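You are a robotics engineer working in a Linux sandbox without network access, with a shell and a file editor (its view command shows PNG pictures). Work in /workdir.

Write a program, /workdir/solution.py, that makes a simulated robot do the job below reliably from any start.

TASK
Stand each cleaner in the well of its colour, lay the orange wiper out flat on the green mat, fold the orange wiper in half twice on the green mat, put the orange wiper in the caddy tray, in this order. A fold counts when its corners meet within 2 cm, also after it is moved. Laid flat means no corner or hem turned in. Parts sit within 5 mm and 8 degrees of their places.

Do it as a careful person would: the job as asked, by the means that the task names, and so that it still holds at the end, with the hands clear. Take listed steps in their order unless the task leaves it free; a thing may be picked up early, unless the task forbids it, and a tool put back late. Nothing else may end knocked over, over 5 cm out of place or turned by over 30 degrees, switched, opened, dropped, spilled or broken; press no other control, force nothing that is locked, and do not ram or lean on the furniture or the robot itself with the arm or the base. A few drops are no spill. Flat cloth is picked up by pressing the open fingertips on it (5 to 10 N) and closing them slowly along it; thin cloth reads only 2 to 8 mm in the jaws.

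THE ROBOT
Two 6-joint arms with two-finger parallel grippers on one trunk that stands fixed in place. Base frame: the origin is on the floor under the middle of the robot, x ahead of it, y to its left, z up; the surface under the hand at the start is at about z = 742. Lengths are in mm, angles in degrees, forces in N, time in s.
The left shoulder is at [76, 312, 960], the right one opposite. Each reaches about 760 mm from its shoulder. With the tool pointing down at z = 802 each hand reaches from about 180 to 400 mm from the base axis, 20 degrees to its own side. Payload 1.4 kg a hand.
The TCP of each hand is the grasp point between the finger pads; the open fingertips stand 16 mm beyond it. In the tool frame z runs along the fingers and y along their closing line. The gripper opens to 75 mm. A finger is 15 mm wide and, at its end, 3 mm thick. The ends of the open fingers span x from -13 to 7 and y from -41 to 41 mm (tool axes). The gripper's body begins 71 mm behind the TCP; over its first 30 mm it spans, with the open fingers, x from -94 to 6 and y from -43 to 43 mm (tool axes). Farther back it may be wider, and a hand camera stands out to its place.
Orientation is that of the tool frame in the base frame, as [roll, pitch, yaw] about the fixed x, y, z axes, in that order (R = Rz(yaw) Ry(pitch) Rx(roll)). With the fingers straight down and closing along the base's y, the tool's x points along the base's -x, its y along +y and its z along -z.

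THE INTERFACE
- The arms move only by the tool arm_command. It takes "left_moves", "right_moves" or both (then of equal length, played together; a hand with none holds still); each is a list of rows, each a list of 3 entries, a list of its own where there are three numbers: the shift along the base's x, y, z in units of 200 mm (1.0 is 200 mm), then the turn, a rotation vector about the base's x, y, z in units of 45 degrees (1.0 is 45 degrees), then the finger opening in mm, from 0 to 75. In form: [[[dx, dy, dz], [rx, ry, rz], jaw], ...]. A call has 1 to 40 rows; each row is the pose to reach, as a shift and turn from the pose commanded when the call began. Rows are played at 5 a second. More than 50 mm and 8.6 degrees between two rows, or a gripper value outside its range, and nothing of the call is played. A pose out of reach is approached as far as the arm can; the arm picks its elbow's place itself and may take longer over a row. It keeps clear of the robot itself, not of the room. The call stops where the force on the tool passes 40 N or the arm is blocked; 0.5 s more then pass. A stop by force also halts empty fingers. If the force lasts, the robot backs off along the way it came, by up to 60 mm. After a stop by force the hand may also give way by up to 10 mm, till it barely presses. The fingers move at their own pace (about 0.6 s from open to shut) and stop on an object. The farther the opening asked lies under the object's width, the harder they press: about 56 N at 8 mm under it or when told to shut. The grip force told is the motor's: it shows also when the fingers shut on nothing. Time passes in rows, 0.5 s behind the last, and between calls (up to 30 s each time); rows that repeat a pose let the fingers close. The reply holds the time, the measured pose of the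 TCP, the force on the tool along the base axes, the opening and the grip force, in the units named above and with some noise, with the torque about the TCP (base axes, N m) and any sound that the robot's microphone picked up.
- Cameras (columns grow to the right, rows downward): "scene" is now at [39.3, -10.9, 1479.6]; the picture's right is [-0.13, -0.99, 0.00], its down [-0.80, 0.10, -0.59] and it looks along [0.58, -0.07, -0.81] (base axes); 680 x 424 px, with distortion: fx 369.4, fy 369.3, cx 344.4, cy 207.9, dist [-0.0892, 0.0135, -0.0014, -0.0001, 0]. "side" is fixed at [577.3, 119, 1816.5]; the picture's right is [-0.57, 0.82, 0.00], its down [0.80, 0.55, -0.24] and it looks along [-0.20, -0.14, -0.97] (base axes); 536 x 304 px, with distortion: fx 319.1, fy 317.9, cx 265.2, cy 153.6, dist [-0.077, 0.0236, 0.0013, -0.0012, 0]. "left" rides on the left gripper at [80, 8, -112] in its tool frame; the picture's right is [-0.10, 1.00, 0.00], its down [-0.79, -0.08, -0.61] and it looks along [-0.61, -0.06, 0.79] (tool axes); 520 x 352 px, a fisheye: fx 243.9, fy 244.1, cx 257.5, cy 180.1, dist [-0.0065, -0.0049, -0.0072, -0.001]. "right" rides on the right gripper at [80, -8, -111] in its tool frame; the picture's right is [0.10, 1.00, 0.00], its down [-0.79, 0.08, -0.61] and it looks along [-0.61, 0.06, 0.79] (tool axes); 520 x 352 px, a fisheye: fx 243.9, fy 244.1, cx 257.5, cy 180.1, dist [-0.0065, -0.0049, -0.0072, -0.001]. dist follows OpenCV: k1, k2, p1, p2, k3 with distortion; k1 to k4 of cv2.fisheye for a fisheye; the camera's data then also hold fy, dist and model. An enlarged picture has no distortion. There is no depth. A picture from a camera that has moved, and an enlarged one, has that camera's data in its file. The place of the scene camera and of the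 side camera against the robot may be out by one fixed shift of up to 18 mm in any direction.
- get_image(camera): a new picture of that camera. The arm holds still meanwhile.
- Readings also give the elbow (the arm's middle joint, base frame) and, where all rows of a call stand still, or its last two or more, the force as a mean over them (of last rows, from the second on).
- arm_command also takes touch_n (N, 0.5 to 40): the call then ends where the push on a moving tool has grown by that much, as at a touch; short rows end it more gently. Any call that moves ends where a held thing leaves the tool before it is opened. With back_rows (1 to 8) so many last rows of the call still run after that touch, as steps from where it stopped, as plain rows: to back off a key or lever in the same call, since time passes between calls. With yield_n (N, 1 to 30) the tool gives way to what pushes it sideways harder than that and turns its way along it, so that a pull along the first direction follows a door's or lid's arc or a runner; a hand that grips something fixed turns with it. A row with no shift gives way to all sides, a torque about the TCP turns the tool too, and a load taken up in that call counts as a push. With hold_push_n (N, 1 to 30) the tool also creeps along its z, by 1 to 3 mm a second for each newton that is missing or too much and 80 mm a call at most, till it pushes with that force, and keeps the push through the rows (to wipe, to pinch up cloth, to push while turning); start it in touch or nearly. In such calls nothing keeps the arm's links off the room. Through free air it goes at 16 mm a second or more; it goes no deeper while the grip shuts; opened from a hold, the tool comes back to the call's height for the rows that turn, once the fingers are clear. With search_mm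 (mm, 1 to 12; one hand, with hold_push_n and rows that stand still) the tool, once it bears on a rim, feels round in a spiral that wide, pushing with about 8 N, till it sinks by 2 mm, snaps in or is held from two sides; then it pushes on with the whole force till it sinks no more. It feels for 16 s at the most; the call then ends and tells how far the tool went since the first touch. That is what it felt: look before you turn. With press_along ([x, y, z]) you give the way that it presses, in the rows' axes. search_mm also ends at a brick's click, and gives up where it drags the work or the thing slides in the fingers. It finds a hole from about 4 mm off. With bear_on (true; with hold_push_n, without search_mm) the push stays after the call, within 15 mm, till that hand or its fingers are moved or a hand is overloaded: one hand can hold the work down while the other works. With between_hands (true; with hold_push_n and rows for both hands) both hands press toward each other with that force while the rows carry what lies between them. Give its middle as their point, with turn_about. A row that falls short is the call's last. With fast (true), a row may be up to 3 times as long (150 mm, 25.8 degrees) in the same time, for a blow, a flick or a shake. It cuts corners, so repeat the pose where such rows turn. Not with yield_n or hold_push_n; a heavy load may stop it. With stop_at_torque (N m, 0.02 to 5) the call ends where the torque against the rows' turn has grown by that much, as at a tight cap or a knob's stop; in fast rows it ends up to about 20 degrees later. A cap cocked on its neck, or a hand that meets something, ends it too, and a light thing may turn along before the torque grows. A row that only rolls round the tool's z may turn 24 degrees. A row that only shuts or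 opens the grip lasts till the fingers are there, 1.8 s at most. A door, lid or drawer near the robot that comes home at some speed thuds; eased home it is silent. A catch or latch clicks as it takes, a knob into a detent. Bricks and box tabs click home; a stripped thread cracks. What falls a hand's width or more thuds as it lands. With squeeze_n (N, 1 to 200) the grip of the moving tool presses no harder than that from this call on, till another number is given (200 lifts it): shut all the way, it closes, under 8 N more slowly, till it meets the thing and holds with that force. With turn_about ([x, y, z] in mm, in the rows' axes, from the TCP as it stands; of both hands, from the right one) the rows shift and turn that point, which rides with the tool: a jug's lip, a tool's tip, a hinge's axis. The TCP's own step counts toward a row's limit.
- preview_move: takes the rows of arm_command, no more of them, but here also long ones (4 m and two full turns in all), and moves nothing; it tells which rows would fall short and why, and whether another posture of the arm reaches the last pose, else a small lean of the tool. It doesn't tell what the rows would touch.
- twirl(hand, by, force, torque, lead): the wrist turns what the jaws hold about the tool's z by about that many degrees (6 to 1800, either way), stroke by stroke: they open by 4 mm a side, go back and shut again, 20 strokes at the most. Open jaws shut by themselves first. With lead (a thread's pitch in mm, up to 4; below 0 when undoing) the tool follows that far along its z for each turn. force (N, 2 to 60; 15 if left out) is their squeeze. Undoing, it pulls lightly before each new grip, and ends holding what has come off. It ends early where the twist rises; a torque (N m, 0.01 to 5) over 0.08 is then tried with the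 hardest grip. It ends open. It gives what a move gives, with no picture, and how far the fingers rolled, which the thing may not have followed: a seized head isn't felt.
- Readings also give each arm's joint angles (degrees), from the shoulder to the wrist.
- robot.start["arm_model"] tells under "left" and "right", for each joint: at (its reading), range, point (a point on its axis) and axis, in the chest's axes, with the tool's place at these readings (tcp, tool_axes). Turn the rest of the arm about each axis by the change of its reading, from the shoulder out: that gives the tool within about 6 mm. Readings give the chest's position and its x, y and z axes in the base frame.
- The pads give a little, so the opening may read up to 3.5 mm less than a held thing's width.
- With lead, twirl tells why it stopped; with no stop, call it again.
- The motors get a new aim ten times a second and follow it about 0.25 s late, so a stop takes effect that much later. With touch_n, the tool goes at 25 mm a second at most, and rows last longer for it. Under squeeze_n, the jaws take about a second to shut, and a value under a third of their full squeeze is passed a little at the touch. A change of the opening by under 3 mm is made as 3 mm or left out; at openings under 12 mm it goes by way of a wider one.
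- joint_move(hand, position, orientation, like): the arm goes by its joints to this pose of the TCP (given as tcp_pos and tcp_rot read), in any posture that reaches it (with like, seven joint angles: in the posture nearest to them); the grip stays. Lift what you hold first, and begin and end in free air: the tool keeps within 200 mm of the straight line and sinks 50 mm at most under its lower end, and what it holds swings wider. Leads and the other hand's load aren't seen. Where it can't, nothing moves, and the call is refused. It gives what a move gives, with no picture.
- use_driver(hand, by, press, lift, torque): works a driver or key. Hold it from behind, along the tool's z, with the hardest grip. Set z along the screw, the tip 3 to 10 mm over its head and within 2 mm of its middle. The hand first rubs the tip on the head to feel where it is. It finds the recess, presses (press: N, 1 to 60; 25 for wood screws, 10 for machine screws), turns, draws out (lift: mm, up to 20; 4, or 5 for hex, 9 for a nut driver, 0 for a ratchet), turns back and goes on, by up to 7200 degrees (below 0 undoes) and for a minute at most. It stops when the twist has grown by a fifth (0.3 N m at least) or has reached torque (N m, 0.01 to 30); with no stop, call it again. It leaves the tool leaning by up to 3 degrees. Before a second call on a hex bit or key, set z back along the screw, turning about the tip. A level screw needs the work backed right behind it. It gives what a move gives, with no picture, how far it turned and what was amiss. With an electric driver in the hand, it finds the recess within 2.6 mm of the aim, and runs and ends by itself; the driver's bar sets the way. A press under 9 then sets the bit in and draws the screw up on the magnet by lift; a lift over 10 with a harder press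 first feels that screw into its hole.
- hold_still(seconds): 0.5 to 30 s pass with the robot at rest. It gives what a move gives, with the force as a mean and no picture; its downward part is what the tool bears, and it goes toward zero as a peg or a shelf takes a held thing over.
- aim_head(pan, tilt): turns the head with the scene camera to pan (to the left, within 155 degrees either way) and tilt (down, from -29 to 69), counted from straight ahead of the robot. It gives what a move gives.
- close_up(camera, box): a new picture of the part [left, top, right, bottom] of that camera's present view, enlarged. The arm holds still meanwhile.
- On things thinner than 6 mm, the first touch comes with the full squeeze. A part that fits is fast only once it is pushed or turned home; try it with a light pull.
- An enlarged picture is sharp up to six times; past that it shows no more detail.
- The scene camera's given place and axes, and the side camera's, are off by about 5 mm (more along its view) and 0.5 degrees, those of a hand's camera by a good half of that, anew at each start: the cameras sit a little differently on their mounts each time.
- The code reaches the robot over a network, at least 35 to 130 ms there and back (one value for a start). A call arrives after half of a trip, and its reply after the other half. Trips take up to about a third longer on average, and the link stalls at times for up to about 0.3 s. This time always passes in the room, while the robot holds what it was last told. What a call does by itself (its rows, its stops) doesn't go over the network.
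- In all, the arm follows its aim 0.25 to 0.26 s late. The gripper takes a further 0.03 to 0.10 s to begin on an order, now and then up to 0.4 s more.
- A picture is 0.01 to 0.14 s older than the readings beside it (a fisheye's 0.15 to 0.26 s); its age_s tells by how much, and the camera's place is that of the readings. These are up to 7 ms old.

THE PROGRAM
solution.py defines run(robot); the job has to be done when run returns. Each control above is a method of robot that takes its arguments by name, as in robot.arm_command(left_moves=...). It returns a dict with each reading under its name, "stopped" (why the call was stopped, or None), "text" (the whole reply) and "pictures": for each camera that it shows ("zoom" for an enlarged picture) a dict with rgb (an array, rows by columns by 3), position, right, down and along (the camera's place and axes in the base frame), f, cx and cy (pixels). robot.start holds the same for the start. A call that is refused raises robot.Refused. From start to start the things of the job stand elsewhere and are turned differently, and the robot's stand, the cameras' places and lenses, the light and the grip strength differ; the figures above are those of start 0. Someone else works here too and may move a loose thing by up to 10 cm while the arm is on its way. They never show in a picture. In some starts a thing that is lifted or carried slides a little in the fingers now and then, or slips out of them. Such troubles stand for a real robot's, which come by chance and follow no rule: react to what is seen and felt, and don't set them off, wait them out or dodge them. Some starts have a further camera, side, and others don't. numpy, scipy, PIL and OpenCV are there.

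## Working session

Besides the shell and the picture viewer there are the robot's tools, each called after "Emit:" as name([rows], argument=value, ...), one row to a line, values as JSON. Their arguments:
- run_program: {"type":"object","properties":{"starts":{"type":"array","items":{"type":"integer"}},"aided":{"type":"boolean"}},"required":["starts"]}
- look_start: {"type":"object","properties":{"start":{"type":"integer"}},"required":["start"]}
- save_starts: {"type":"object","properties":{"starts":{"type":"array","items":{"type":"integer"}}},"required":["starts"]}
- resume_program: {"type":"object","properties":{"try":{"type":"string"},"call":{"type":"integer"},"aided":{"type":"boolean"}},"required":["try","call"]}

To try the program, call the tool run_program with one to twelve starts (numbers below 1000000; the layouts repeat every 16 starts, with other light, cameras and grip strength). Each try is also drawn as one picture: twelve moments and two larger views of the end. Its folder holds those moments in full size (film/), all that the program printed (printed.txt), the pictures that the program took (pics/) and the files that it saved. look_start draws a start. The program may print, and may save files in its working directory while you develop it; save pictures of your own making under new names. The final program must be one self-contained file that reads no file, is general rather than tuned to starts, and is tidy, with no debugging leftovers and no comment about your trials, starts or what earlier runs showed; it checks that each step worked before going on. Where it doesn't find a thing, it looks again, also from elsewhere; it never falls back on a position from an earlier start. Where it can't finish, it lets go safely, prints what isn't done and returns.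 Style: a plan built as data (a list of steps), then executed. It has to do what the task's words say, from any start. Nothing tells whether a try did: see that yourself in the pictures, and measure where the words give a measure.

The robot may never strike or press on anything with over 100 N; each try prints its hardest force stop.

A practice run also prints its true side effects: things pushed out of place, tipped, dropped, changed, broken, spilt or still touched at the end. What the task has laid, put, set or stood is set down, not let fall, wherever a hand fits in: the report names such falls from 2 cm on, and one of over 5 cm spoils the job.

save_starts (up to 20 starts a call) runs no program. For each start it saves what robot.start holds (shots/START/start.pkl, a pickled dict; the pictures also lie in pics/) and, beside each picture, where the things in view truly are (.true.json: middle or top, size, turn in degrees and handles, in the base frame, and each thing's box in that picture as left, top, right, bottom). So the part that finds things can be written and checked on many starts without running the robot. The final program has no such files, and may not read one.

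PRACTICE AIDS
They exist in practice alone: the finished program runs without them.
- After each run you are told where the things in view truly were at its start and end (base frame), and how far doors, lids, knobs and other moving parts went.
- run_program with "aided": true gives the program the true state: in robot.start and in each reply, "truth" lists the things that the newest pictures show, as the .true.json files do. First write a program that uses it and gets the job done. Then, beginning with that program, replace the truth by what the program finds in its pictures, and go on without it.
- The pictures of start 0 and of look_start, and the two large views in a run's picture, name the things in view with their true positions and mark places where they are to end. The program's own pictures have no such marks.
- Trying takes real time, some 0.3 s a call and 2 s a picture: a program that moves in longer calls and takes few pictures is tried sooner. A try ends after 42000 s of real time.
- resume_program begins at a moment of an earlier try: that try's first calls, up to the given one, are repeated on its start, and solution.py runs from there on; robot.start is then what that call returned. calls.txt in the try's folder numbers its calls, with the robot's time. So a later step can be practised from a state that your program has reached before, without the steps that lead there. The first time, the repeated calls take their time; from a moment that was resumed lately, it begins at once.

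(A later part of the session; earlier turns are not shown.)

```bash
cd /workdir; cat src/60_cloth.py src/70_spread.py
```

```text
# ---------------------------------------------------------------- the wiper

# How to set the open fingertips down to either side of a spot. The hand's azimuth may be off by about play, or by a
# whole period. With sweep 0 the fingers meet at the spot; with 1 or -1 the one to the left or right stays where it
# is, and the other, lowered by a roll of the hand, comes to it.
Hold = namedtuple("Hold", "spot azimuth play opening sweep lean period roll", defaults=(56, 0, 0, 180, 0))
Stance = namedtuple("Stance", "pose opening shift")


class Outline:
    """The wiper's outline on the table, anticlockwise, a point every 2 mm."""

    def __init__(self, picture):
        cloth = largest(mask_of(picture, "orange"))
        points = picture.places(outline(cloth), MAT_Z + 3)
        if len(points) < 40:
            raise Trouble("the wiper is not to be seen")
        points = ndimage.gaussian_filter1d(points, 1.0, axis=0, mode="wrap")
        if cv2.contourArea(np.float32(points), True) < 0:
            points = points[::-1]
        closed = np.vstack([points, points[:1]])
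        walked = np.cumsum(vec(0, length(np.diff(closed, axis=0))))
        steps = np.arange(0, walked[-1], 2.0)
        self.points = np.stack([np.interp(steps, walked, closed[:, k]) for k in (0, 1)], axis=-1)
        self.share = cv2.contourArea(np.float32(self.points)) / WIPER_SIZE ** 2
        self.middle = self.points.mean(axis=0)
        self.bend = self.turning(15)
        self.plain = self.plainness(picture, ndimage.binary_erosion(cloth))

    def __getitem__(self, k):
        return self.points[k % len(self.points)]

    def turning(self, span):
        """By how many degrees the outline turns at each of its points."""
        k = np.arange(len(self.points))
        return wrap(heading(self[k + span] - self[k]) - heading(self[k] - self[k - span]))

    def plainness(self, picture, cloth):
        """From 0 to 1 for each point: a hem on the mat has the wiper's plain colour, a fold has lights and shades."""
        k = np.arange(len(self.points))
        band = self.points + np.multiply.outer(np.arange(2.5, 20, 1.5), leftward(unit(self[k + 3] - self[k - 3])))
        plain = np.median(picture.rgb[cloth], axis=0)
        shade = length(cv2.GaussianBlur((picture.rgb - plain) * cloth[..., None], (0, 0), 1.2)) / length(plain)
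        return np.interp(sample(shade, picture.pixels(at_height(band, MAT_Z + 3))).max(axis=0), (0.05, 0.13), (1, 0))

    def inward(self, k):
        return unit(leftward(unit(self[k + 18] - self[k]) - unit(self[k - 18] - self[k])))

    def corners(self):
        """The places where the outline comes to a point, each with how far it is from a clean right angle."""
        peaks = (self.bend == ndimage.maximum_filter1d(self.bend, 25, mode="wrap")) & (self.bend > 45)
        flaw = 0.6 * abs(self.bend - 90) + 0.7 * np.maximum(65 - self.turning(5), 0)
        return [(k, flaw[k]) for k in np.flatnonzero(peaks)]

    def straight_from(self, k, way):
        """The far end of the nearly straight stretch that runs from point k one way, and its worth."""
        best = (-np.inf, k)
        for count in range(40, 175):
            end = (k + way * count) % len(self.points)
            chord = self[end] - self[k]
            bulge = abs((self[k + way * np.arange(count)] - self[k]) @ leftward(unit(chord))).max()
            if length(chord) > WIPER_SIZE + 12 or bulge > 36:
                break
            best = max(best, (length(chord) - 4 * bulge + 0.6 * min(self.bend[end], 90), end))
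        return best[::-1]

    def quad(self, ahead):
        """Where the lines along its four sides meet, seen toward ahead: near right, far right, far left, near left."""
        yaw = ahead + wrap(cv2.minAreaRect(np.float32(self.points))[2] - ahead, 90)
        normals = toward(yaw + vec(180, 270, 0, 90))
        out = self.points @ normals.T
        nearest, lines = np.argmax(out - out.max(axis=0), axis=1), []
        for side, normal in enumerate(normals):
            points = self.points[nearest == side]
            along = points @ leftward(normal)
            points = points[abs(along - (along.max() + along.min()) / 2) < 0.42 * np.ptp(along) + 1]
            way, point = cv2.fitLine(np.float32(points), cv2.DIST_L1, 0, 0.01, 0.01).reshape(2, 2)
            normal = leftward(way) if abs(way @ normal) < 0.5 else normal
            lines.append(vec(normal, -normal @ point))
        meets = np.cross(lines, np.roll(lines, -1, axis=0))
        return meets[:, :2] / meets[:, 2:]

    def ends(self, ahead):
        """Its points that stand out farthest toward the corners of its quad."""
        corners = self.quad(ahead)
        outward = unit(corners - np.roll(corners, 1, axis=0)) + unit(corners - np.roll(corners, -1, axis=0))
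        return np.argmax(self.points @ outward.T, axis=0)

    def nearest(self, place):
        return self.points[np.argmin(length(self.points - place[..., None, :]), axis=-1)]


class Wiper:
    """Seeing, pinching and carrying the orange wiper."""

    def __init__(self, bench):
        self.bench, self.rig = bench, bench.rig

    def outline(self):
        area = at_height(self.bench.on_mat(vec(-215, -215, 260, 260), vec(-380, 260, -380, 260)), MAT_Z)
        picture = self.rig.look_at("scene", area)
        SEEN(self, picture, Outline(picture))  #dev
        return Outline(picture)

    def stance(self, hand, hold, walls=()):
        """The way, nearest to the one wished for, to set both fingertips on the table; or None."""
        turns, tips = (grid.ravel() for grid in np.meshgrid(np.arange(-180, 180, 5.0), np.arange(-35, 36, 5.0)))
        off = wrap(turns, hold.period)
        staying = hold.sweep * toward(hold.azimuth + off + 90)
        rots = turn(at_height(-hold.roll * leftward(staying), 0)) @ tool(hold.azimuth + turns, hold.lean + tips)
        shifts = at_height(hold.opening / 2 * staying, 0)
        poses = tip_pose(at_height(hold.spot, MAT_Z + 2), rots)
        room = np.min([self.rig.arms[hand].room(shifted(poses, shift)) for shift in (0, shifts + 26 * UP, 26 * UP)], axis=0)
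        cost = (abs(off) * 10 / hold.play + 1.5 * np.maximum(abs(off) - hold.play, 0) + (0.5 + hold.lean / 12) * abs(tips)
                + 0.1 * abs(wrap(hold.azimuth + turns) + 45 * SIDE[hand]) + 3 * np.maximum(min(14, 2 + hold.play) - room, 0))
        body = np.vstack([gripper_points(hold.opening) + [0, side * hold.opening / 4, 0] for side in {hold.sweep, -hold.sweep}])
        halfway = self.bench.cheapest(hand, shifted(poses, shifts / 2), np.where(room > 4, cost, np.inf), body, walls)
        if halfway is None:
            return None
        shift = at_height(tip_of(halfway)[:2] - hold.spot, 0)
        return Stance(shifted(halfway, -shift), hold.opening, 2 * shift)

    def stances(self, holds):
        walls, found, limbs = walls_between({hand: hold.spot for hand, hold in holds.items()}), {}, []
        for hand in sorted(holds, key=lambda hand: -holds[hand].spot[0]):
            found[hand] = self.stance(hand, holds[hand], walls[hand] + limbs)
            if not found[hand]:
                raise Trouble("the wiper lies where the hands have no room")
            pose, _, shift = found[hand]
            limbs = [Link(start - lift, end - lift, radius) for lift in (0 * UP, shift + 30 * UP)
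                     for start, end, radius in self.rig.arms[hand].limbs(shifted(pose, lift))]
        return found

    def hover(self, stances, height=13):
        """Bring the fingertips to rest just above their spots."""
        self.bench.travel({hand: shifted(stance.pose, (height + 13) * UP) for hand, stance in stances.items()},
                          {hand: stance.opening for hand, stance in stances.items()})
        self.rig.settle({hand: shifted(stance.pose, height * UP) for hand, stance in stances.items()})

    def bear(self, tracks, force, jaws=None):
        """Play rows while the hands press on the table; tell whether a fold that gave way ended them early."""
        stopped = self.rig.play(tracks, jaws, hold_push_n=force, press_along=[0, 0, -1])
        if stopped and "left the tool" not in stopped:
            raise Trouble(f"a hand has met something: {stopped}")
        return bool(stopped)

    def press(self, hands, force, rows=8):
        for count in (rows, 3, 3, 3):
            self.bear({hand: [self.rig.reading(hand)] * count for hand in hands}, force)
            if all(self.rig.state[hand + "_ft_force"][2] > force / 2 for hand in hands):
                return

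    def rub(self, shifts, force=2, opening=None):
        """Move the hands along the table while they press on it."""
        shares = np.linspace(0, 1, 3 + int(max(map(length, shifts.values())) / 7))[1:]
        self.bear({hand: [shifted(self.rig.reading(hand), vec(share * shift, 0)) for share in shares]
                   for hand, shift in shifts.items()}, force, opening and dict.fromkeys(shifts, shares * opening))

    def slide(self, goals, force=2):
        """Rub the fingertips to their goals; the soft arms stay behind at first."""
        for _ in range(3):
            misses = {hand: goal - self.rig.tip(hand)[:2] for hand, goal in goals.items()}
            if max(map(length, misses.values())) > 3:
                self.rub({hand: miss + 2 * unit(miss) for hand, miss in misses.items()}, force)

    def raise_hands(self, hands, height=30):
        self.rig.try_move({hand: shifted(self.rig.pose(hand), height * UP) for hand in hands}, step=15)

    def pinch(self, stances, height=13):
        self.hover(stances, height)
        return self.nip(stances)

    def nip(self, stances):
        """Press the open fingertips on the cloth, shut them and lift a little; tell whether all have cloth."""
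        rig = self.rig
        self.press(stances, 8, 7)
        for hand in stances: HAND(hand, f'down {tip_of(stances[hand].pose)}')  #dev
        for hand in stances:
            rig.arms[hand].lower(0.4 * np.clip(rig.tip(hand)[2] - MAT_Z - 3, -6, 6))
        for _ in range(4):
            jaws = {hand: vec(np.linspace(max(rig.width(hand), 7), 7, 7), 0, 0, 0) for hand in stances}
            tracks = {hand: [shifted(rig.reading(hand), stance.shift * (jaws[hand][0] - jaw) / stance.opening)
                             for jaw in jaws[hand]] for hand, stance in stances.items()}
            if not self.bear(tracks, 8, jaws):
                break
        for hand in stances: HAND(hand, 'shut')  #dev
        self.raise_hands(stances)
        LOG('NIP', [rig.width(hand) for hand in stances])  #dev
        return self.holds(stances)

    def holds(self, hands=HANDS):
        return all(self.rig.jaw[hand] == 0 and self.rig.width(hand) > 0.5 for hand in hands)

    def lead(self, legs, step=30, stiffness=(0, 0, 0)):
        """Lead the hands along; each leg tells for each of them where its fingertips are to be and its wished turn."""
        rig = self.rig
        routes = {hand: [rig.pose(hand)] for hand in legs[0]}
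        for start, end in zip([{hand: Pose(rig.tip(hand), rig.pose(hand).rot) for hand in routes}] + legs, legs):
            count = 1 + int(max(max(length(end[hand].pos - start[hand].pos) / 70,
                                    length(turn_between(start[hand].rot, end[hand].rot)) / 20) for hand in routes))
            for share in np.arange(1, count + 1) / count:
                wishes = {hand: between(start[hand], end[hand], share) for hand in routes}
                walls, limbs = walls_between({hand: wish.pos for hand, wish in wishes.items()}), []
                for hand in sorted(routes, key=lambda hand: -wishes[hand].pos[0]):
                    routes[hand].append(self.bench.aloft(
                        hand, *wishes[hand], walls=walls[hand] + limbs, opening=rig.jaw[hand] + 4,
                        after=routes[hand][-1], stiffness=stiffness))
                    limbs = rig.arms[hand].limbs(routes[hand][-1])
        rig.move({hand: route[1:] for hand, route in routes.items()}, step)

    def let_go(self, hands=HANDS):
        """Bring what the hands hold down to the mat, open them and draw them aside."""
        rig, bench = self.rig, self.bench
        laden = [hand for hand in hands if self.holds([hand])]
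        if laden:
            middle = np.mean([rig.tip(hand) for hand in laden], axis=0)
            shift = (np.clip(middle[:2], bench.mat - 70, bench.mat + 70) - middle[:2]) * (middle[2] > MAT_Z + 60)
            with contextlib.suppress(Trouble):
                self.lead([{hand: Pose(at_height(rig.tip(hand)[:2] + shift, z), rig.pose(hand).rot) for hand in laden}
                           for z in (middle[2], MAT_Z + 20)])
        rig.stand({hand: [max(rig.jaw[hand], opening) for opening in (20, 40)] for hand in hands})
        bench.park(*sorted(hands, key=lambda hand: rig.tip(hand)[0]))


class Spreader(Wiper):
    """Opening the crumpled wiper and laying it out flat."""

    HEM = (0, 2.5, 1.5)  # a held hem bends over the fingertips, but buckles if the hand leans or swivels

    def __init__(self, bench):
        super().__init__(bench)
        self.last_held, self.shares, self.mishaps, self.top_only, self.stroked = [], [0.0], 0, False, 2

    def target(self):
        """The place on the mat for the flat wiper, where both hands can work on it."""
        y = self.bench.mat[1]
        return vec(np.interp(y, (-245, -150), (384, 392)), np.clip(-110, y - 25, y + 33))

    def drag(self, shape):
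        """Lift the wiper by one end and draw it across the mat, so that a corner trails behind."""
        rig, (_, y) = self.rig, self.bench.mat
        free = (np.min([length(shape.points - place) for place in self.last_held], axis=0) if self.last_held
                else length(shape.points - shape.middle) - 0.5 * np.maximum(shape.points[:, 0] - shape.middle[0], 0))
        k = np.argmax(free + 0.3 * np.clip(shape.bend, 0, 90) - 2 * np.maximum(215 - shape.points[:, 0], 0)
                      - 2 * np.maximum(shape.points[:, 1] - y - 170, 0))
        hold = Hold(shape[k] + (45 if shape.turning(5)[k] > 50 else 22) * shape.inward(k), heading(shape.inward(k)) - 90, 60)
        if not self.pinch(self.stances({"right": hold})):
            self.last_held = [hold.spot]
            raise Trouble("the fingers have missed the wiper")
        way = 1 if len(self.last_held) == 1 and self.last_held[0][1] < y - 200 else -1
        lane = y - 75 + (np.clip(-130 - y, 0, 80) if way < 0 else 0)
        path = [at_height(rig.tip("right"), 950)] + [vec(345, lane + way * along, MAT_Z + height) for along, height in
                                                     ((-245, 420), (-135, 365), (232, 40), (245, 18))]
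        legs = [{"right": Pose(tip, tool(azimuth_of(rig.pose("right")), 0))} for tip in path]
        self.lead(legs[:2], 36)
        self.lead(legs[2:], 36)
        self.last_held = [rig.tip("right")[:2]]
        self.let_go(["right"])

    def hold_at(self, shape, k, end, way):
        """How to take, at point k, the stretch of the outline that runs from there one way to another point."""
        square, play, bend = heading(shape[end] - shape[k]) + 90 * way, 10 if shape.share > 0.62 else 25, shape.bend[k]
        k += way * (16 if bend > 40 else 12 if bend < -10 else 0)
        inward = square + np.clip(wrap(heading(shape[k + 16 * way] - shape[k]) + 90 * way - square), -play, play)
        if self.top_only and bend < 115:
            return Hold(shape[k] + 34 * toward(inward), inward - 90, 25, 52, sweep=1)
        spot = shape[k] + 14 * toward(inward)
        return Hold(spot + [np.clip(240 - spot[0], 0, 16), 0], inward - 90, play, 52, sweep=1, roll=3)

    def hems(self, shape):
        """Stretches of the outline that may be one hem, as worth, first point, last point and way; the best first."""
        def freedom(k):
            return min([240] + [length(shape[k] - place) for place in self.last_held])

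        def plain(k, end, way):
            return np.take(shape.plain, k + way * np.arange(way * (end - k) % len(shape.plain) + 1), mode="wrap").mean()

        found = []
        for (k, flaw), way in itertools.product(shape.corners(), (1, -1)):
            end, worth = shape.straight_from(k, way)
            skew = abs(wrap(heading(shape[end] - shape[k]) - 90, 180))
            found.append((0.25 * worth + 0.12 * freedom(k) + 0.08 * freedom(end) + 0.25 * min(freedom(k) + freedom(end) - 200, 0)
                          + 70 * plain(k, end, way) + 20 * plain(k - 20, k + 20, 1) - flaw - 0.15 * skew, k, end, way))
        if shape.share > 0.62:
            ends = shape.ends(0)
            sides = shape[np.roll(ends, -1)] - shape[ends]
            for k, end, side, opposite in zip(ends, np.roll(ends, -1), sides, np.roll(sides, 2, axis=0)):
                found.append((length(side - opposite) / 2 - 0.2 * abs(wrap(heading(side) + 90))
                              + 0.5 * min(max(freedom(k), freedom(end)), 180), k, end, 1))
        return sorted(found, reverse=True)

    def pair(self, shape):
        """Stances at both ends of a hem that the hands can get at squarely, or None."""
        best = 45, None
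        for worth, k, end, way in self.hems(shape):
            holds = dict(zip(HANDS, sorted([self.hold_at(shape, k, end, way), self.hold_at(shape, end, k, -way)],
                                           key=lambda hold: -hold.spot @ toward(115))))
            left, span = holds["left"], holds["right"].spot - holds["left"].spot
            way = 1 if toward(left.azimuth) @ span > 0 else -1
            holds["left"] = left._replace(azimuth=left.azimuth + 90 - 90 * way, sweep=way, period=360)
            if worth > best[0] and length(span) > 95:
                with contextlib.suppress(Trouble):
                    stances = self.stances(holds)
                    worth -= sum(0.6 * max(abs(wrap(azimuth_of(stances[hand].pose) - hold.azimuth, hold.period)) - hold.play, 0)
                                 for hand, hold in holds.items())
                    if worth > best[0]:
                        best = worth, stances
        if best[1]: LOG('PAIR', best[0]); MARK([tip_of(s.pose)[:2] for s in best[1].values()])  #dev
        return best[1]

    def stretch(self):
        """Draw the hands apart till the cloth between them is taut; tell how far apart they are then."""
        rig = self.rig
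        for rows in (8, 20, 20):
            before = rig.tip("right")
            rig.stand({"right": [0] * rows}, hold_push_n=3, press_along=unit(at_height(before - rig.tip("left"), 0)).tolist())
            gap = length(rig.tip("right") - rig.tip("left"))
            LOG('stretch', length(rig.tip("right") - before), 'gap', gap)  #dev
            if not self.holds():
                raise Trouble("the wiper has slipped out of the fingers")
            if length(rig.tip("right") - before) < 2.2 * rows or gap > 380:
                break
        return gap

    def lay(self, stances):
        """Take the wiper up with both hands, let it hang open and draw it onto the mat, away from the robot."""
        rig, target = self.rig, self.target()
        if not self.pinch(stances):
            raise Trouble("the fingers have missed the wiper")
        span = rig.tip("left") - rig.tip("right")
        azimuths = {hand: azimuth_of(rig.pose(hand)) + wrap(90 - heading(span)) for hand in HANDS}
        leans = {hand: lean_of(rig.pose(hand)) for hand in HANDS}
        square = {"left": -88, "right": 88 if azimuths["right"] > -10 else -88}

        def leg(x, height, tilt=0, over=0.7):
            """A hand that gripped askew has to be askew the other way when the wiper has turned over."""
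            y = target[1] + max(100 - gap / 2, 0)
            skews = {hand: over * np.clip(wrap(azimuths[hand] - 90, 180), -30, 30) for hand in HANDS}
            return {hand: Pose(vec(x, y + SIDE[hand] * gap / 2, MAT_Z + height),
                               turn([0, tilt, 0]) @ tool(square[hand] - skews[hand], leans[hand]))
                    for hand in HANDS}

        def drop():
            return np.hypot(258, max(240 - gap, 0))

        gap = length(span) - 3
        self.lead([{hand: Pose(at_height(rig.tip(hand), MAT_Z + 120), rig.pose(hand).rot) for hand in HANDS},
                   leg(330, drop() + 40, over=0)], 36, self.HEM)
        if gap < WIPER_SIZE - 80:
            gap = self.stretch() - 5
        JAWS(self, 'hang')  #dev
        end = target[0] + (108 if gap < 280 else 60)
        self.lead([leg(205, drop() + 15, over=0)], 25, self.HEM)
        rig.wait(0.8)
        CURTAIN(self, 'near')  #dev
        self.lead([leg(250, drop() - 15, over=0), leg(end - 14, 45, 10), leg(end, 14, 5)], 26, self.HEM)
        CURTAIN(self, 'low')  #dev
        self.last_held = [rig.tip(hand)[:2] for hand in HANDS]
        rig.stand(dict.fromkeys(HANDS, [12, 24]))
        JAWS(self, 'open')  #dev
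        self.lead([leg(end + 46, 7, -8), leg(end + 46, 50, -8)], 10)
        JAWS(self, 'ploughed')  #dev
        self.bench.park(*HANDS)
        self.stroked = 0

    def strokes(self, shape):
        """A hand, its stance and its run-up for each blunt corner of a nearly flat wiper.

        A corner that is turned in lies on top at the far hem, where it can be stroked open, but below at the near one."""
        corners, found = shape.quad(0), []
        near, far = (((11, 18), (5, 60)), ((0, 0), (11, 60)), ((0, 0), (0, 0)))[min(self.stroked, 2)]
        for corner, (least, most), hands in zip(corners, (near, far, far, near), (HANDS[::-1], HANDS[::-1], HANDS, HANDS)):
            gaps, diagonal = length(shape.points - corner), unit(corners.mean(axis=0) - corner)
            inward = unit(shape.points[gaps < gaps.min() + 2].mean(axis=0) - corner + max(25 - gaps.min(), 0) * diagonal)
            hold = Hold(corner + 31 * inward, heading(inward) - 90, 12, 74, sweep=1, roll=-1.5)
            if least < gaps.min() < most and shape.share > 0.86:
                found += [(hand, stance, vec(max(2 * gaps.min() - 40, 0) * inward, 0))
                          for hand in hands if (stance := self.stance(hand, hold))][:1]
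        return found

    def stroke(self, hand, stance, run_up):
        """Hold the wiper down with one finger, and smooth a corner outward with the other."""
        rig = self.rig
        self.hover({hand: Stance(shifted(stance.pose, 0.86 * stance.shift + run_up), 10, 0)}, 16)
        self.press([hand], 5)
        HAND(hand, f'stroke {tip_of(stance.pose) + .86 * stance.shift}')  #dev
        shares = np.minimum(np.arange(1, 11) / 8, 1)
        self.bear({hand: [shifted(rig.reading(hand), -0.86 * share * stance.shift) for share in shares]}, 5,
                  {hand: 10 + shares * (stance.opening - 10)})
        rig.try_move({hand: [shifted(rig.pose(hand), shift) for shift in (6 * UP, 6 * UP - run_up, 45 * UP - run_up)]}, 10)
        PEEK(self, 'stroked', hand)  #dev
        self.bench.park(hand)

    def uncurl(self, hand, near, far):
        """Take the strip that a pinch has left standing at a far corner by its faces, and bend it the other way."""
        rig, ahead, side = self.rig, unit(far - near), SIDE[hand]
        spot = far - 19 * ahead - 15 * side * leftward(ahead)

        def leg(back, height):
            return {hand: Pose(at_height(spot - back * toward(heading(ahead) + 15 * side), MAT_Z + height),
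                               tool(heading(ahead) + side * (0.3 * back - 90), 0))}

        self.hover(self.stances({hand: Hold(spot, heading(ahead) - 90 * side, 8, 56, period=360)}))
        self.press([hand], 4)
        ZOOM(self, 'curl', hand, spot); HAND(hand)  #dev
        rig.play({hand: [shifted(rig.reading(hand), rise * UP) for rise in CFG['rise']]},
                 {hand: [54, 46, 38, 30, 22, 14, 0, 0, 0]})
        ZOOM(self, 'curlshut', hand, spot); HAND(hand)  #dev
        if self.holds([hand]):
            self.lead([leg(14, 28), leg(42, 50), leg(70, 47), leg(100, 12)], 16)
            ZOOM(self, 'curlover', hand, rig.tip(hand)[:2] + 20 * ahead); HAND(hand)  #dev
            self.lead([leg(85, 30), leg(60, 45), leg(30, 46), leg(12, 37), leg(2, 27)], 16)
            ZOOM(self, 'curlback', hand, spot); HAND(hand)  #dev
            rig.stand({hand: [15, 30]})
            self.lead([leg(-16, 50)], 16)
        self.bench.park(hand)

    def is_flat(self, shape=None):
        """Each pinch leaves a crease, so the corners may be a little blunter after each try at a nearly flat wiper."""
        shape = shape or self.outline()
        corners = shape.quad(0)
        hems = np.roll(corners, -1, axis=0) - corners
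        flaw = max(300 * (0.99 - shape.share), *length(shape.nearest(corners) - corners) + [0, 2, 2, 0])
        LOG('sides', length(hems), 'cuts', length(shape.nearest(corners) - corners), 'flaw', flaw)  #dev
        return (flaw < min(9.5 + sum(share > 0.9 for share in self.shares), 24) and abs(heading(hems[0] - hems[2])) < 15
                and abs(shape.points - self.bench.mat).max() < MAT_SIZE / 2 + 25 and not self.strokes(shape))

    def open_up(self, shape):
        """Make one move that brings the wiper nearer to lying flat."""
        LIMIT(self)  #dev
        strokes = self.strokes(shape)
        self.stroked += 1
        if strokes:
            TAG('stroke')  #dev
            for stroke in strokes:
                self.stroke(*stroke)
            return
        # A finger that comes from outside takes all layers. Where the wiper lies double, or where that got no
        # farther, both fingers come down on the top layer.
        stuck = not self.top_only and shape.share < min(self.shares[-1] + 0.05, 0.82)
        self.top_only = len(self.last_held) == 2 and (stuck or 0.42 < shape.share < 0.56)
        LOG('top only', self.top_only)  #dev
        stances = self.last_held and self.mishaps < (5 if shape.share > 0.7 else 2) and self.pair(shape)
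        TAG('lay' if stances else 'drag')  #dev
        self.mishaps += 1
        if stances:
            self.lay(stances)
        else:
            self.drag(shape)
        self.shares.append(shape.share)
        self.mishaps = 0

    def spread(self):
        for _ in range(12):
            shape = self.outline()
            if self.is_flat(shape):
                return
            self.open_up(shape)
```

```bash
cd /workdir; cat src/80_fold.py src/90_plan.py; for f in expF expU expW; do echo "## $f"; cat dev/$f.py; done
```

```text
class Folder(Spreader):
    """Folding the flat wiper and putting it in the tray."""

    def overhang(self, hand, ahead):
        """How much farther the wiper's edge runs ahead of the fingers that hold it than back from them."""
        picture = self.rig.look(hand)
        cloth = ndimage.binary_opening(mask_of(picture, "orange"), iterations=3)
        points = picture.places(np.argwhere(cloth)[:, ::-1], MAT_Z + 3) - self.rig.tip(hand)[:2]
        spans = np.sort(points[(abs(points @ leftward(ahead)) < 45) & (length(points) < 172)] @ ahead)
        if len(spans) < 200:
            raise Trouble(f"the {hand} hand's camera does not show the wiper")
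        LOG('overhang', hand, spans[[4, -5]], spans[[4, -5]].sum()); SHOT(picture, 'over', extra=dict(place=self.rig.tip(hand), inward=-SIDE[hand] * leftward(ahead)))  #dev
        return spans[4] + spans[-5] - 5  # the far hem is curled up, and so looks farther

    def take_middles(self, edges):
        """Pinch the side edges in their middles; a pinch that proves lopsided is smoothed out and made again."""
        ahead = leftward(unit(edges["right"] - edges["left"]))
        holds = {hand: Hold(edge - 9 * SIDE[hand] * leftward(ahead), heading(ahead) - 90 * SIDE[hand], 3, 52, period=360)
                 for hand, edge in edges.items()}
        for tolerance in (10, 10, 12, 14):
            stances = self.stances(holds)
            self.pinch(stances)
            for hand, hold in list(holds.items()):
                if not self.holds([hand]):
                    holds[hand] = hold._replace(spot=hold.spot + 4 * toward(hold.azimuth))
                elif abs(miss := self.overhang(hand, ahead)) > tolerance:
                    self.rig.move({hand: shifted(stances[hand].pose, 8 * UP)}, 12)
                    self.press([hand], 4, 4)
                    self.bear({hand: [self.rig.reading(hand)] * 7}, 4, {hand: np.linspace(8, 66, 7)})
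                    self.raise_hands([hand])
                    holds[hand] = hold._replace(spot=hold.spot + 9 * np.sign(miss) * ahead)
                else:
                    del holds[hand]
            if not holds:
                return
        raise Trouble("the fingers have missed the middle of the wiper")

    def fold_once(self):
        """Lift the wiper along its middle, so that its halves hang side by side, and draw it down onto the mat.

        The right hand keeps its end of the crease for the next fold."""
        rig, corners, y = self.rig, self.outline().quad(0), self.bench.mat[1]
        # It is mostly the far hem that is curled and so looks short.
        self.take_middles({hand: near + (0.15 * length(far - near) + 0.35 * WIPER_SIZE) * unit(far - near)
                           for hand, (near, far) in (("left", corners[:1:-1]), ("right", corners[:2]))})
        gap, run = length(rig.tip("left") - rig.tip("right")), np.clip(self.bench.tray[0][0] - 245, 52, 70)
        leans = {hand: lean_of(rig.pose(hand)) for hand in HANDS}

        def leg(ahead, height, tilt=0):
            return {hand: Pose(vec(333 + ahead, np.clip(-200, y - 25, y + 12) + SIDE[hand] * gap / 2, MAT_Z + height),
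                               turn([0, tilt, 0]) @ tool(-90 * SIDE[hand], leans[hand])) for hand in HANDS}

        self.lead([{hand: Pose(at_height(rig.tip(hand), MAT_Z + 160), rig.pose(hand).rot) for hand in HANDS},
                   leg(-125, 160), leg(-125, 138)], 22, self.HEM)
        rig.wait(0.6)
        JAWS(self, 'hang')  #dev
        if not self.holds():
            raise Trouble("the wiper has slipped out of the fingers")
        self.lead([leg(-92, 115), leg(-43, 79, 8), leg(21, 27, 25), leg(run, 17, 25)], 22, self.HEM)
        JAWS(self, 'laid')  #dev
        self.last_held, self.lean = [rig.tip(hand)[:2] for hand in HANDS], leans["right"]
        self.leave_crease("left")

    def leave_crease(self, hand):
        tip, rot = self.rig.tip(hand), self.rig.pose(hand).rot
        self.rig.stand({hand: [15, 30]})
        self.lead([{hand: Pose(tip + shift, rot)} for shift in ([22, 0, 9], [30, 0, 53])], 20)
        self.bench.park(hand)

    def fold_again(self):
        """Lead the right end of the crease, low and on a half circle, to its left end: the fold rolls along behind it."""
        rig, shape, (goal, start) = self.rig, self.outline(), self.last_held
        corner, centre, radius, left = shape.quad(0)[3], (goal + start) / 2, length(goal - start) / 2, unit(goal - start)

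        def leg(swing, reach, height, tilt=-25):
            azimuth = heading(left) - swing
            return {"right": Pose(at_height(centre - reach * radius * toward(azimuth), MAT_Z + height),
                                  turn(vec(tilt * toward(azimuth), 0)) @ tool(azimuth, self.lean))}

        self.lead([leg(4, 1, 40, 5), leg(15, 0.97, 48, -15)] + [leg(swing, 0.95, 40) for swing in range(30, 151, 15)]
                  + [leg(163, 0.98, 32), leg(176, 1, 22)], 16, (0, 1, 0))
        if not self.holds(["right"]):
            raise Trouble("the wiper has slipped out of the fingers")
        TAG('swung')  #dev
        # The upper corners still stand out over the hem. They move to the left as much as the crease moves ahead.
        offsets = (self.outline().points - corner) @ np.array([leftward(left), left]).T
        offsets = offsets[offsets[:, 0] > offsets[:, 0].max() - 12]
        short, long = np.clip(offsets[np.argmax(offsets.sum(axis=1))], (0, -55), (45, 0))
        LOG('short', short, 'long', long); HAND('right')  #dev
        end = shifted(rig.pose("right"), vec((CFG['long'] - long - 1.06 * short) * left - short * leftward(left), 0))
        rig.settle({"right": self.bench.aloft("right", tip_of(end), end.rot)})
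        VIEW(self, 'laid'); HAND('right')  #dev
        self.leave_crease("right")

    def lip(self, hand):
        """The end of the hand's lower finger."""
        pose = self.rig.pose(hand)
        return pose.pos + pose.rot @ vec(0, SIDE[hand] * self.rig.width(hand) / 2, 16)

    @staticmethod
    def scoop(hand, place, height, way, roll=55, opening=30):
        """The pose that puts the lip over a place, with the hand rolled so that its fingers point one way."""
        rot = turn(vec(-roll * leftward(way), 0)) @ tool(heading(way) + 90 * SIDE[hand], 0)
        return Pose(at_height(place, MAT_Z + height) - rot @ vec(0, SIDE[hand] * opening / 2, 16), rot)

    def is_half(self):
        shape = self.outline()
        corners = shape.quad(0)
        sides, cuts = length(np.roll(corners, -1, axis=0) - corners), length(shape.nearest(corners) - corners)
        LOG('half?', sides, cuts)  #dev
        return (self.holds(["right"]) and 0.45 < shape.share < 0.53
                and all(abs(sides - [145, 294, 146, 298]) < [25, 25, 12, 11]) and cuts[[0, 3]].max() < 18)

    def is_quarter(self):
        shape = self.outline()
        corners = shape.quad(0)
        sides, cuts = length(np.roll(corners, -1, axis=0) - corners), length(shape.nearest(corners) - corners)
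        LOG('quarter?', sides, cuts)  #dev
        return 0.22 < shape.share < 0.27 and abs(sides - 149).max() < 10 and cuts[3] < 11

    def is_stowed(self):
        (tray, yaw), rig = self.bench.tray, self.rig
        picture = rig.look_at("scene", at_height(tray + 190 * toward(yaw + vec(45, 135, 225, 315)), FLOOR_Z))
        points = picture.places(outline(largest(mask_of(picture, "orange"))), FLOOR_Z + 6)
        SHOT(picture, 'tray', extra=dict(mat=self.bench.mat, border=points, tray=self.bench.tray)); DIST('== tray 0.0', self.bench)  #dev
        return len(points) > 40 and abs((points - tray) @ toward(yaw + vec(0, 90)).T).max() < 106

    def gather(self, edge, inward):
        """Slip the right hand's lip under the round crease, and shut the fingers on it."""
        rig, hand = self.rig, "right"
        self.bench.travel({hand: self.scoop(hand, edge - 16 * inward, 28, inward)}, {hand: 36})
        rig.settle({hand: self.scoop(hand, edge - 10 * inward, 12, inward, opening=36)})
        self.press([hand], 3)
        floor = self.lip(hand)[2] - 2.4
        self.slide({hand: edge + CFG['under'] * inward + (rig.tip(hand) - self.lip(hand))[:2]}, 3)
        ZOOM(self, 'crease', hand, edge); LOG('lip', self.lip(hand) - at_height(edge, floor))  #dev
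        for rows in CFG['crows']:
            track = [self.scoop(hand, edge + depth * inward, floor - MAT_Z + height, inward, opening=jaw) for depth, height, jaw in rows]
            rig.play({hand: list(map(rig.arms[hand].told, track))}, {hand: [jaw for _, _, jaw in rows]})
            ZOOM(self, 'crease', hand, edge); LOG('lip', self.lip(hand) - at_height(edge, floor))  #dev
        rig.move({hand: self.scoop(hand, edge + 8 * inward, 14, inward, CFG['troll'], 0)}, 10)

    def stow(self):
        """Take the folded wiper by its last crease, swing it round and draw it over the rim into the tray."""
        rig, shape = self.rig, self.outline()
        corners = shape.quad(0)
        way = leftward(unit(corners[0] - corners[1]))
        self.gather(shape.nearest(corners[:2].mean(axis=0)), -way)
        PEEK(self, 'taken', 'right')  #dev
        if not self.holds(["right"]):
            raise Trouble("the fingers have missed the crease")
        (tray, yaw), rot = self.bench.tray, rig.pose("right").rot
        across, grip = toward(yaw + 90), rig.tip("right")[:2]
        pivot = grip + max(grip[1] - self.bench.mat[1] - 58, -100) * way + 12 * leftward(way)
        legs = [(pivot + 113 * toward(heading(way) + swivel - 6), 16, min(swivel, 165)) for swivel in range(0, 193, 24)]
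        legs += [(tray + left * across + near * leftward(across), height, 165)
                 for left, near, height in ((-135, 14, 40), (-35, 18, 48), (30, 13, 28), (66, 10, 14))]
        for place, height, swivel in legs:
            self.lead([{"right": Pose(at_height(place, MAT_Z + height), turn(swivel * UP) @ rot)}], 16)
            if height == 48: VIEW(self, 'tow', pivot + [0, 70 + 3 * height]); JAWS(self, 'tow'); HAND('right')  #dev
        rig.stand({"right": [14, 26]})
        self.raise_hands(["right"], 50)
        self.bench.park("right")


# ----------------------------------------------------------------- the plan

# A step is done when its check holds. Its action is tried so many times at most, and recover follows any trouble.
Step = namedtuple("Step", "name action check tries recover")


def plan(rig):
    bench = Bench(rig)
    caddy, wiper = Caddy(bench), Folder(bench)
    return [
        Step("find the green mat", bench.find_mat, lambda: bench.mat is not None, 3, bench.stand_back),
        Step("find the caddy", caddy.survey, lambda: caddy.row is not None, 3, bench.stand_back),
        Step("true up the arms", bench.true_arms, lambda: not bench.untrue, 4, bench.stand_back),
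        Step("stand each cleaner in the well of its colour", caddy.fill, caddy.is_full, 12, bench.stand_back),
        Step("lay the wiper out flat on the mat", wiper.spread, wiper.is_flat, 24, wiper.let_go),
        Step("fold the wiper in half", wiper.fold_once, wiper.is_half, 16, wiper.let_go),
        Step("fold the wiper in half again", wiper.fold_again, wiper.is_quarter, 12, wiper.let_go),
        Step("put the wiper in the tray", wiper.stow, wiper.is_stowed, 8, wiper.let_go),
    ]


def attempt(action):
    """Run an action; tell whether it went without trouble and did not answer no."""
    try:
        return action() in (None, True)
    except Trouble as trouble:
        print(f"Trouble: {trouble}.")
        LOG('TROUBLE', trouble); [HAND(h, 'trouble') for h in HANDS]; SHOT(_DEV['rig'].look('scene'), 'trouble'); TAG('trouble')  #dev
        return False


def execute(steps):
    """Work through the steps, always going on behind the last one whose check holds; tell which are left undone."""
    tries, now = [0] * len(steps), 0
    while now < len(steps) and tries[now] < steps[now].tries:
        tries[now] += 1
        BEGIN(steps[now])  #dev
        if attempt(steps[now].action) and attempt(steps[now].check):
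            now += 1
        else:
            attempt(steps[now].recover)
            now = next((k + 1 for k in range(now, -1, -1) if attempt(steps[k].check)), 0)
    return steps[now:]


def run(robot):
    for step in execute(plan(Rig(robot))):
        print(f"Not done: {step.name}.")
## expF

_BEGIN = BEGIN
def BEGIN(step):
    n = step.action.__name__
    if n == 'spread' and 'limit' not in _DEV:
        bench = step.action.__self__.bench; _DEV['limit'] = bench.rig.state['t'] + CFG['limit']; _DEV['bench'] = bench; save(bench.rig, bench); LOG('SEATED')
    _BEGIN(step)

def run2(robot):
    for t in robot.start.get('truth', []): _DEV.setdefault('truth', {})[t['name']] = t
    _DEV.setdefault('truth', {})
    LOG('LEFT', [s.name for s in execute(plan(Rig(robot)))])
## expU

def run2(robot):
    rig, bench, _ = setup(robot); _DEV['limit'] = rig.state['t'] + 520
    steps = plan(rig)[4:]; steps[0].action.__self__.bench = bench
    LOG('LEFT', [s.name for s in execute(steps)])
## expW

def run2(robot):
    rig, bench, _ = restore(robot, f'/workdir/runs/081_start{START}'); w = Folder(bench)
    w.fold_once(); TAG('half'); w.is_half()
    w.fold_again(); TAG('quarter'); w.is_quarter()
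    w.stow(); w.is_stowed()
```

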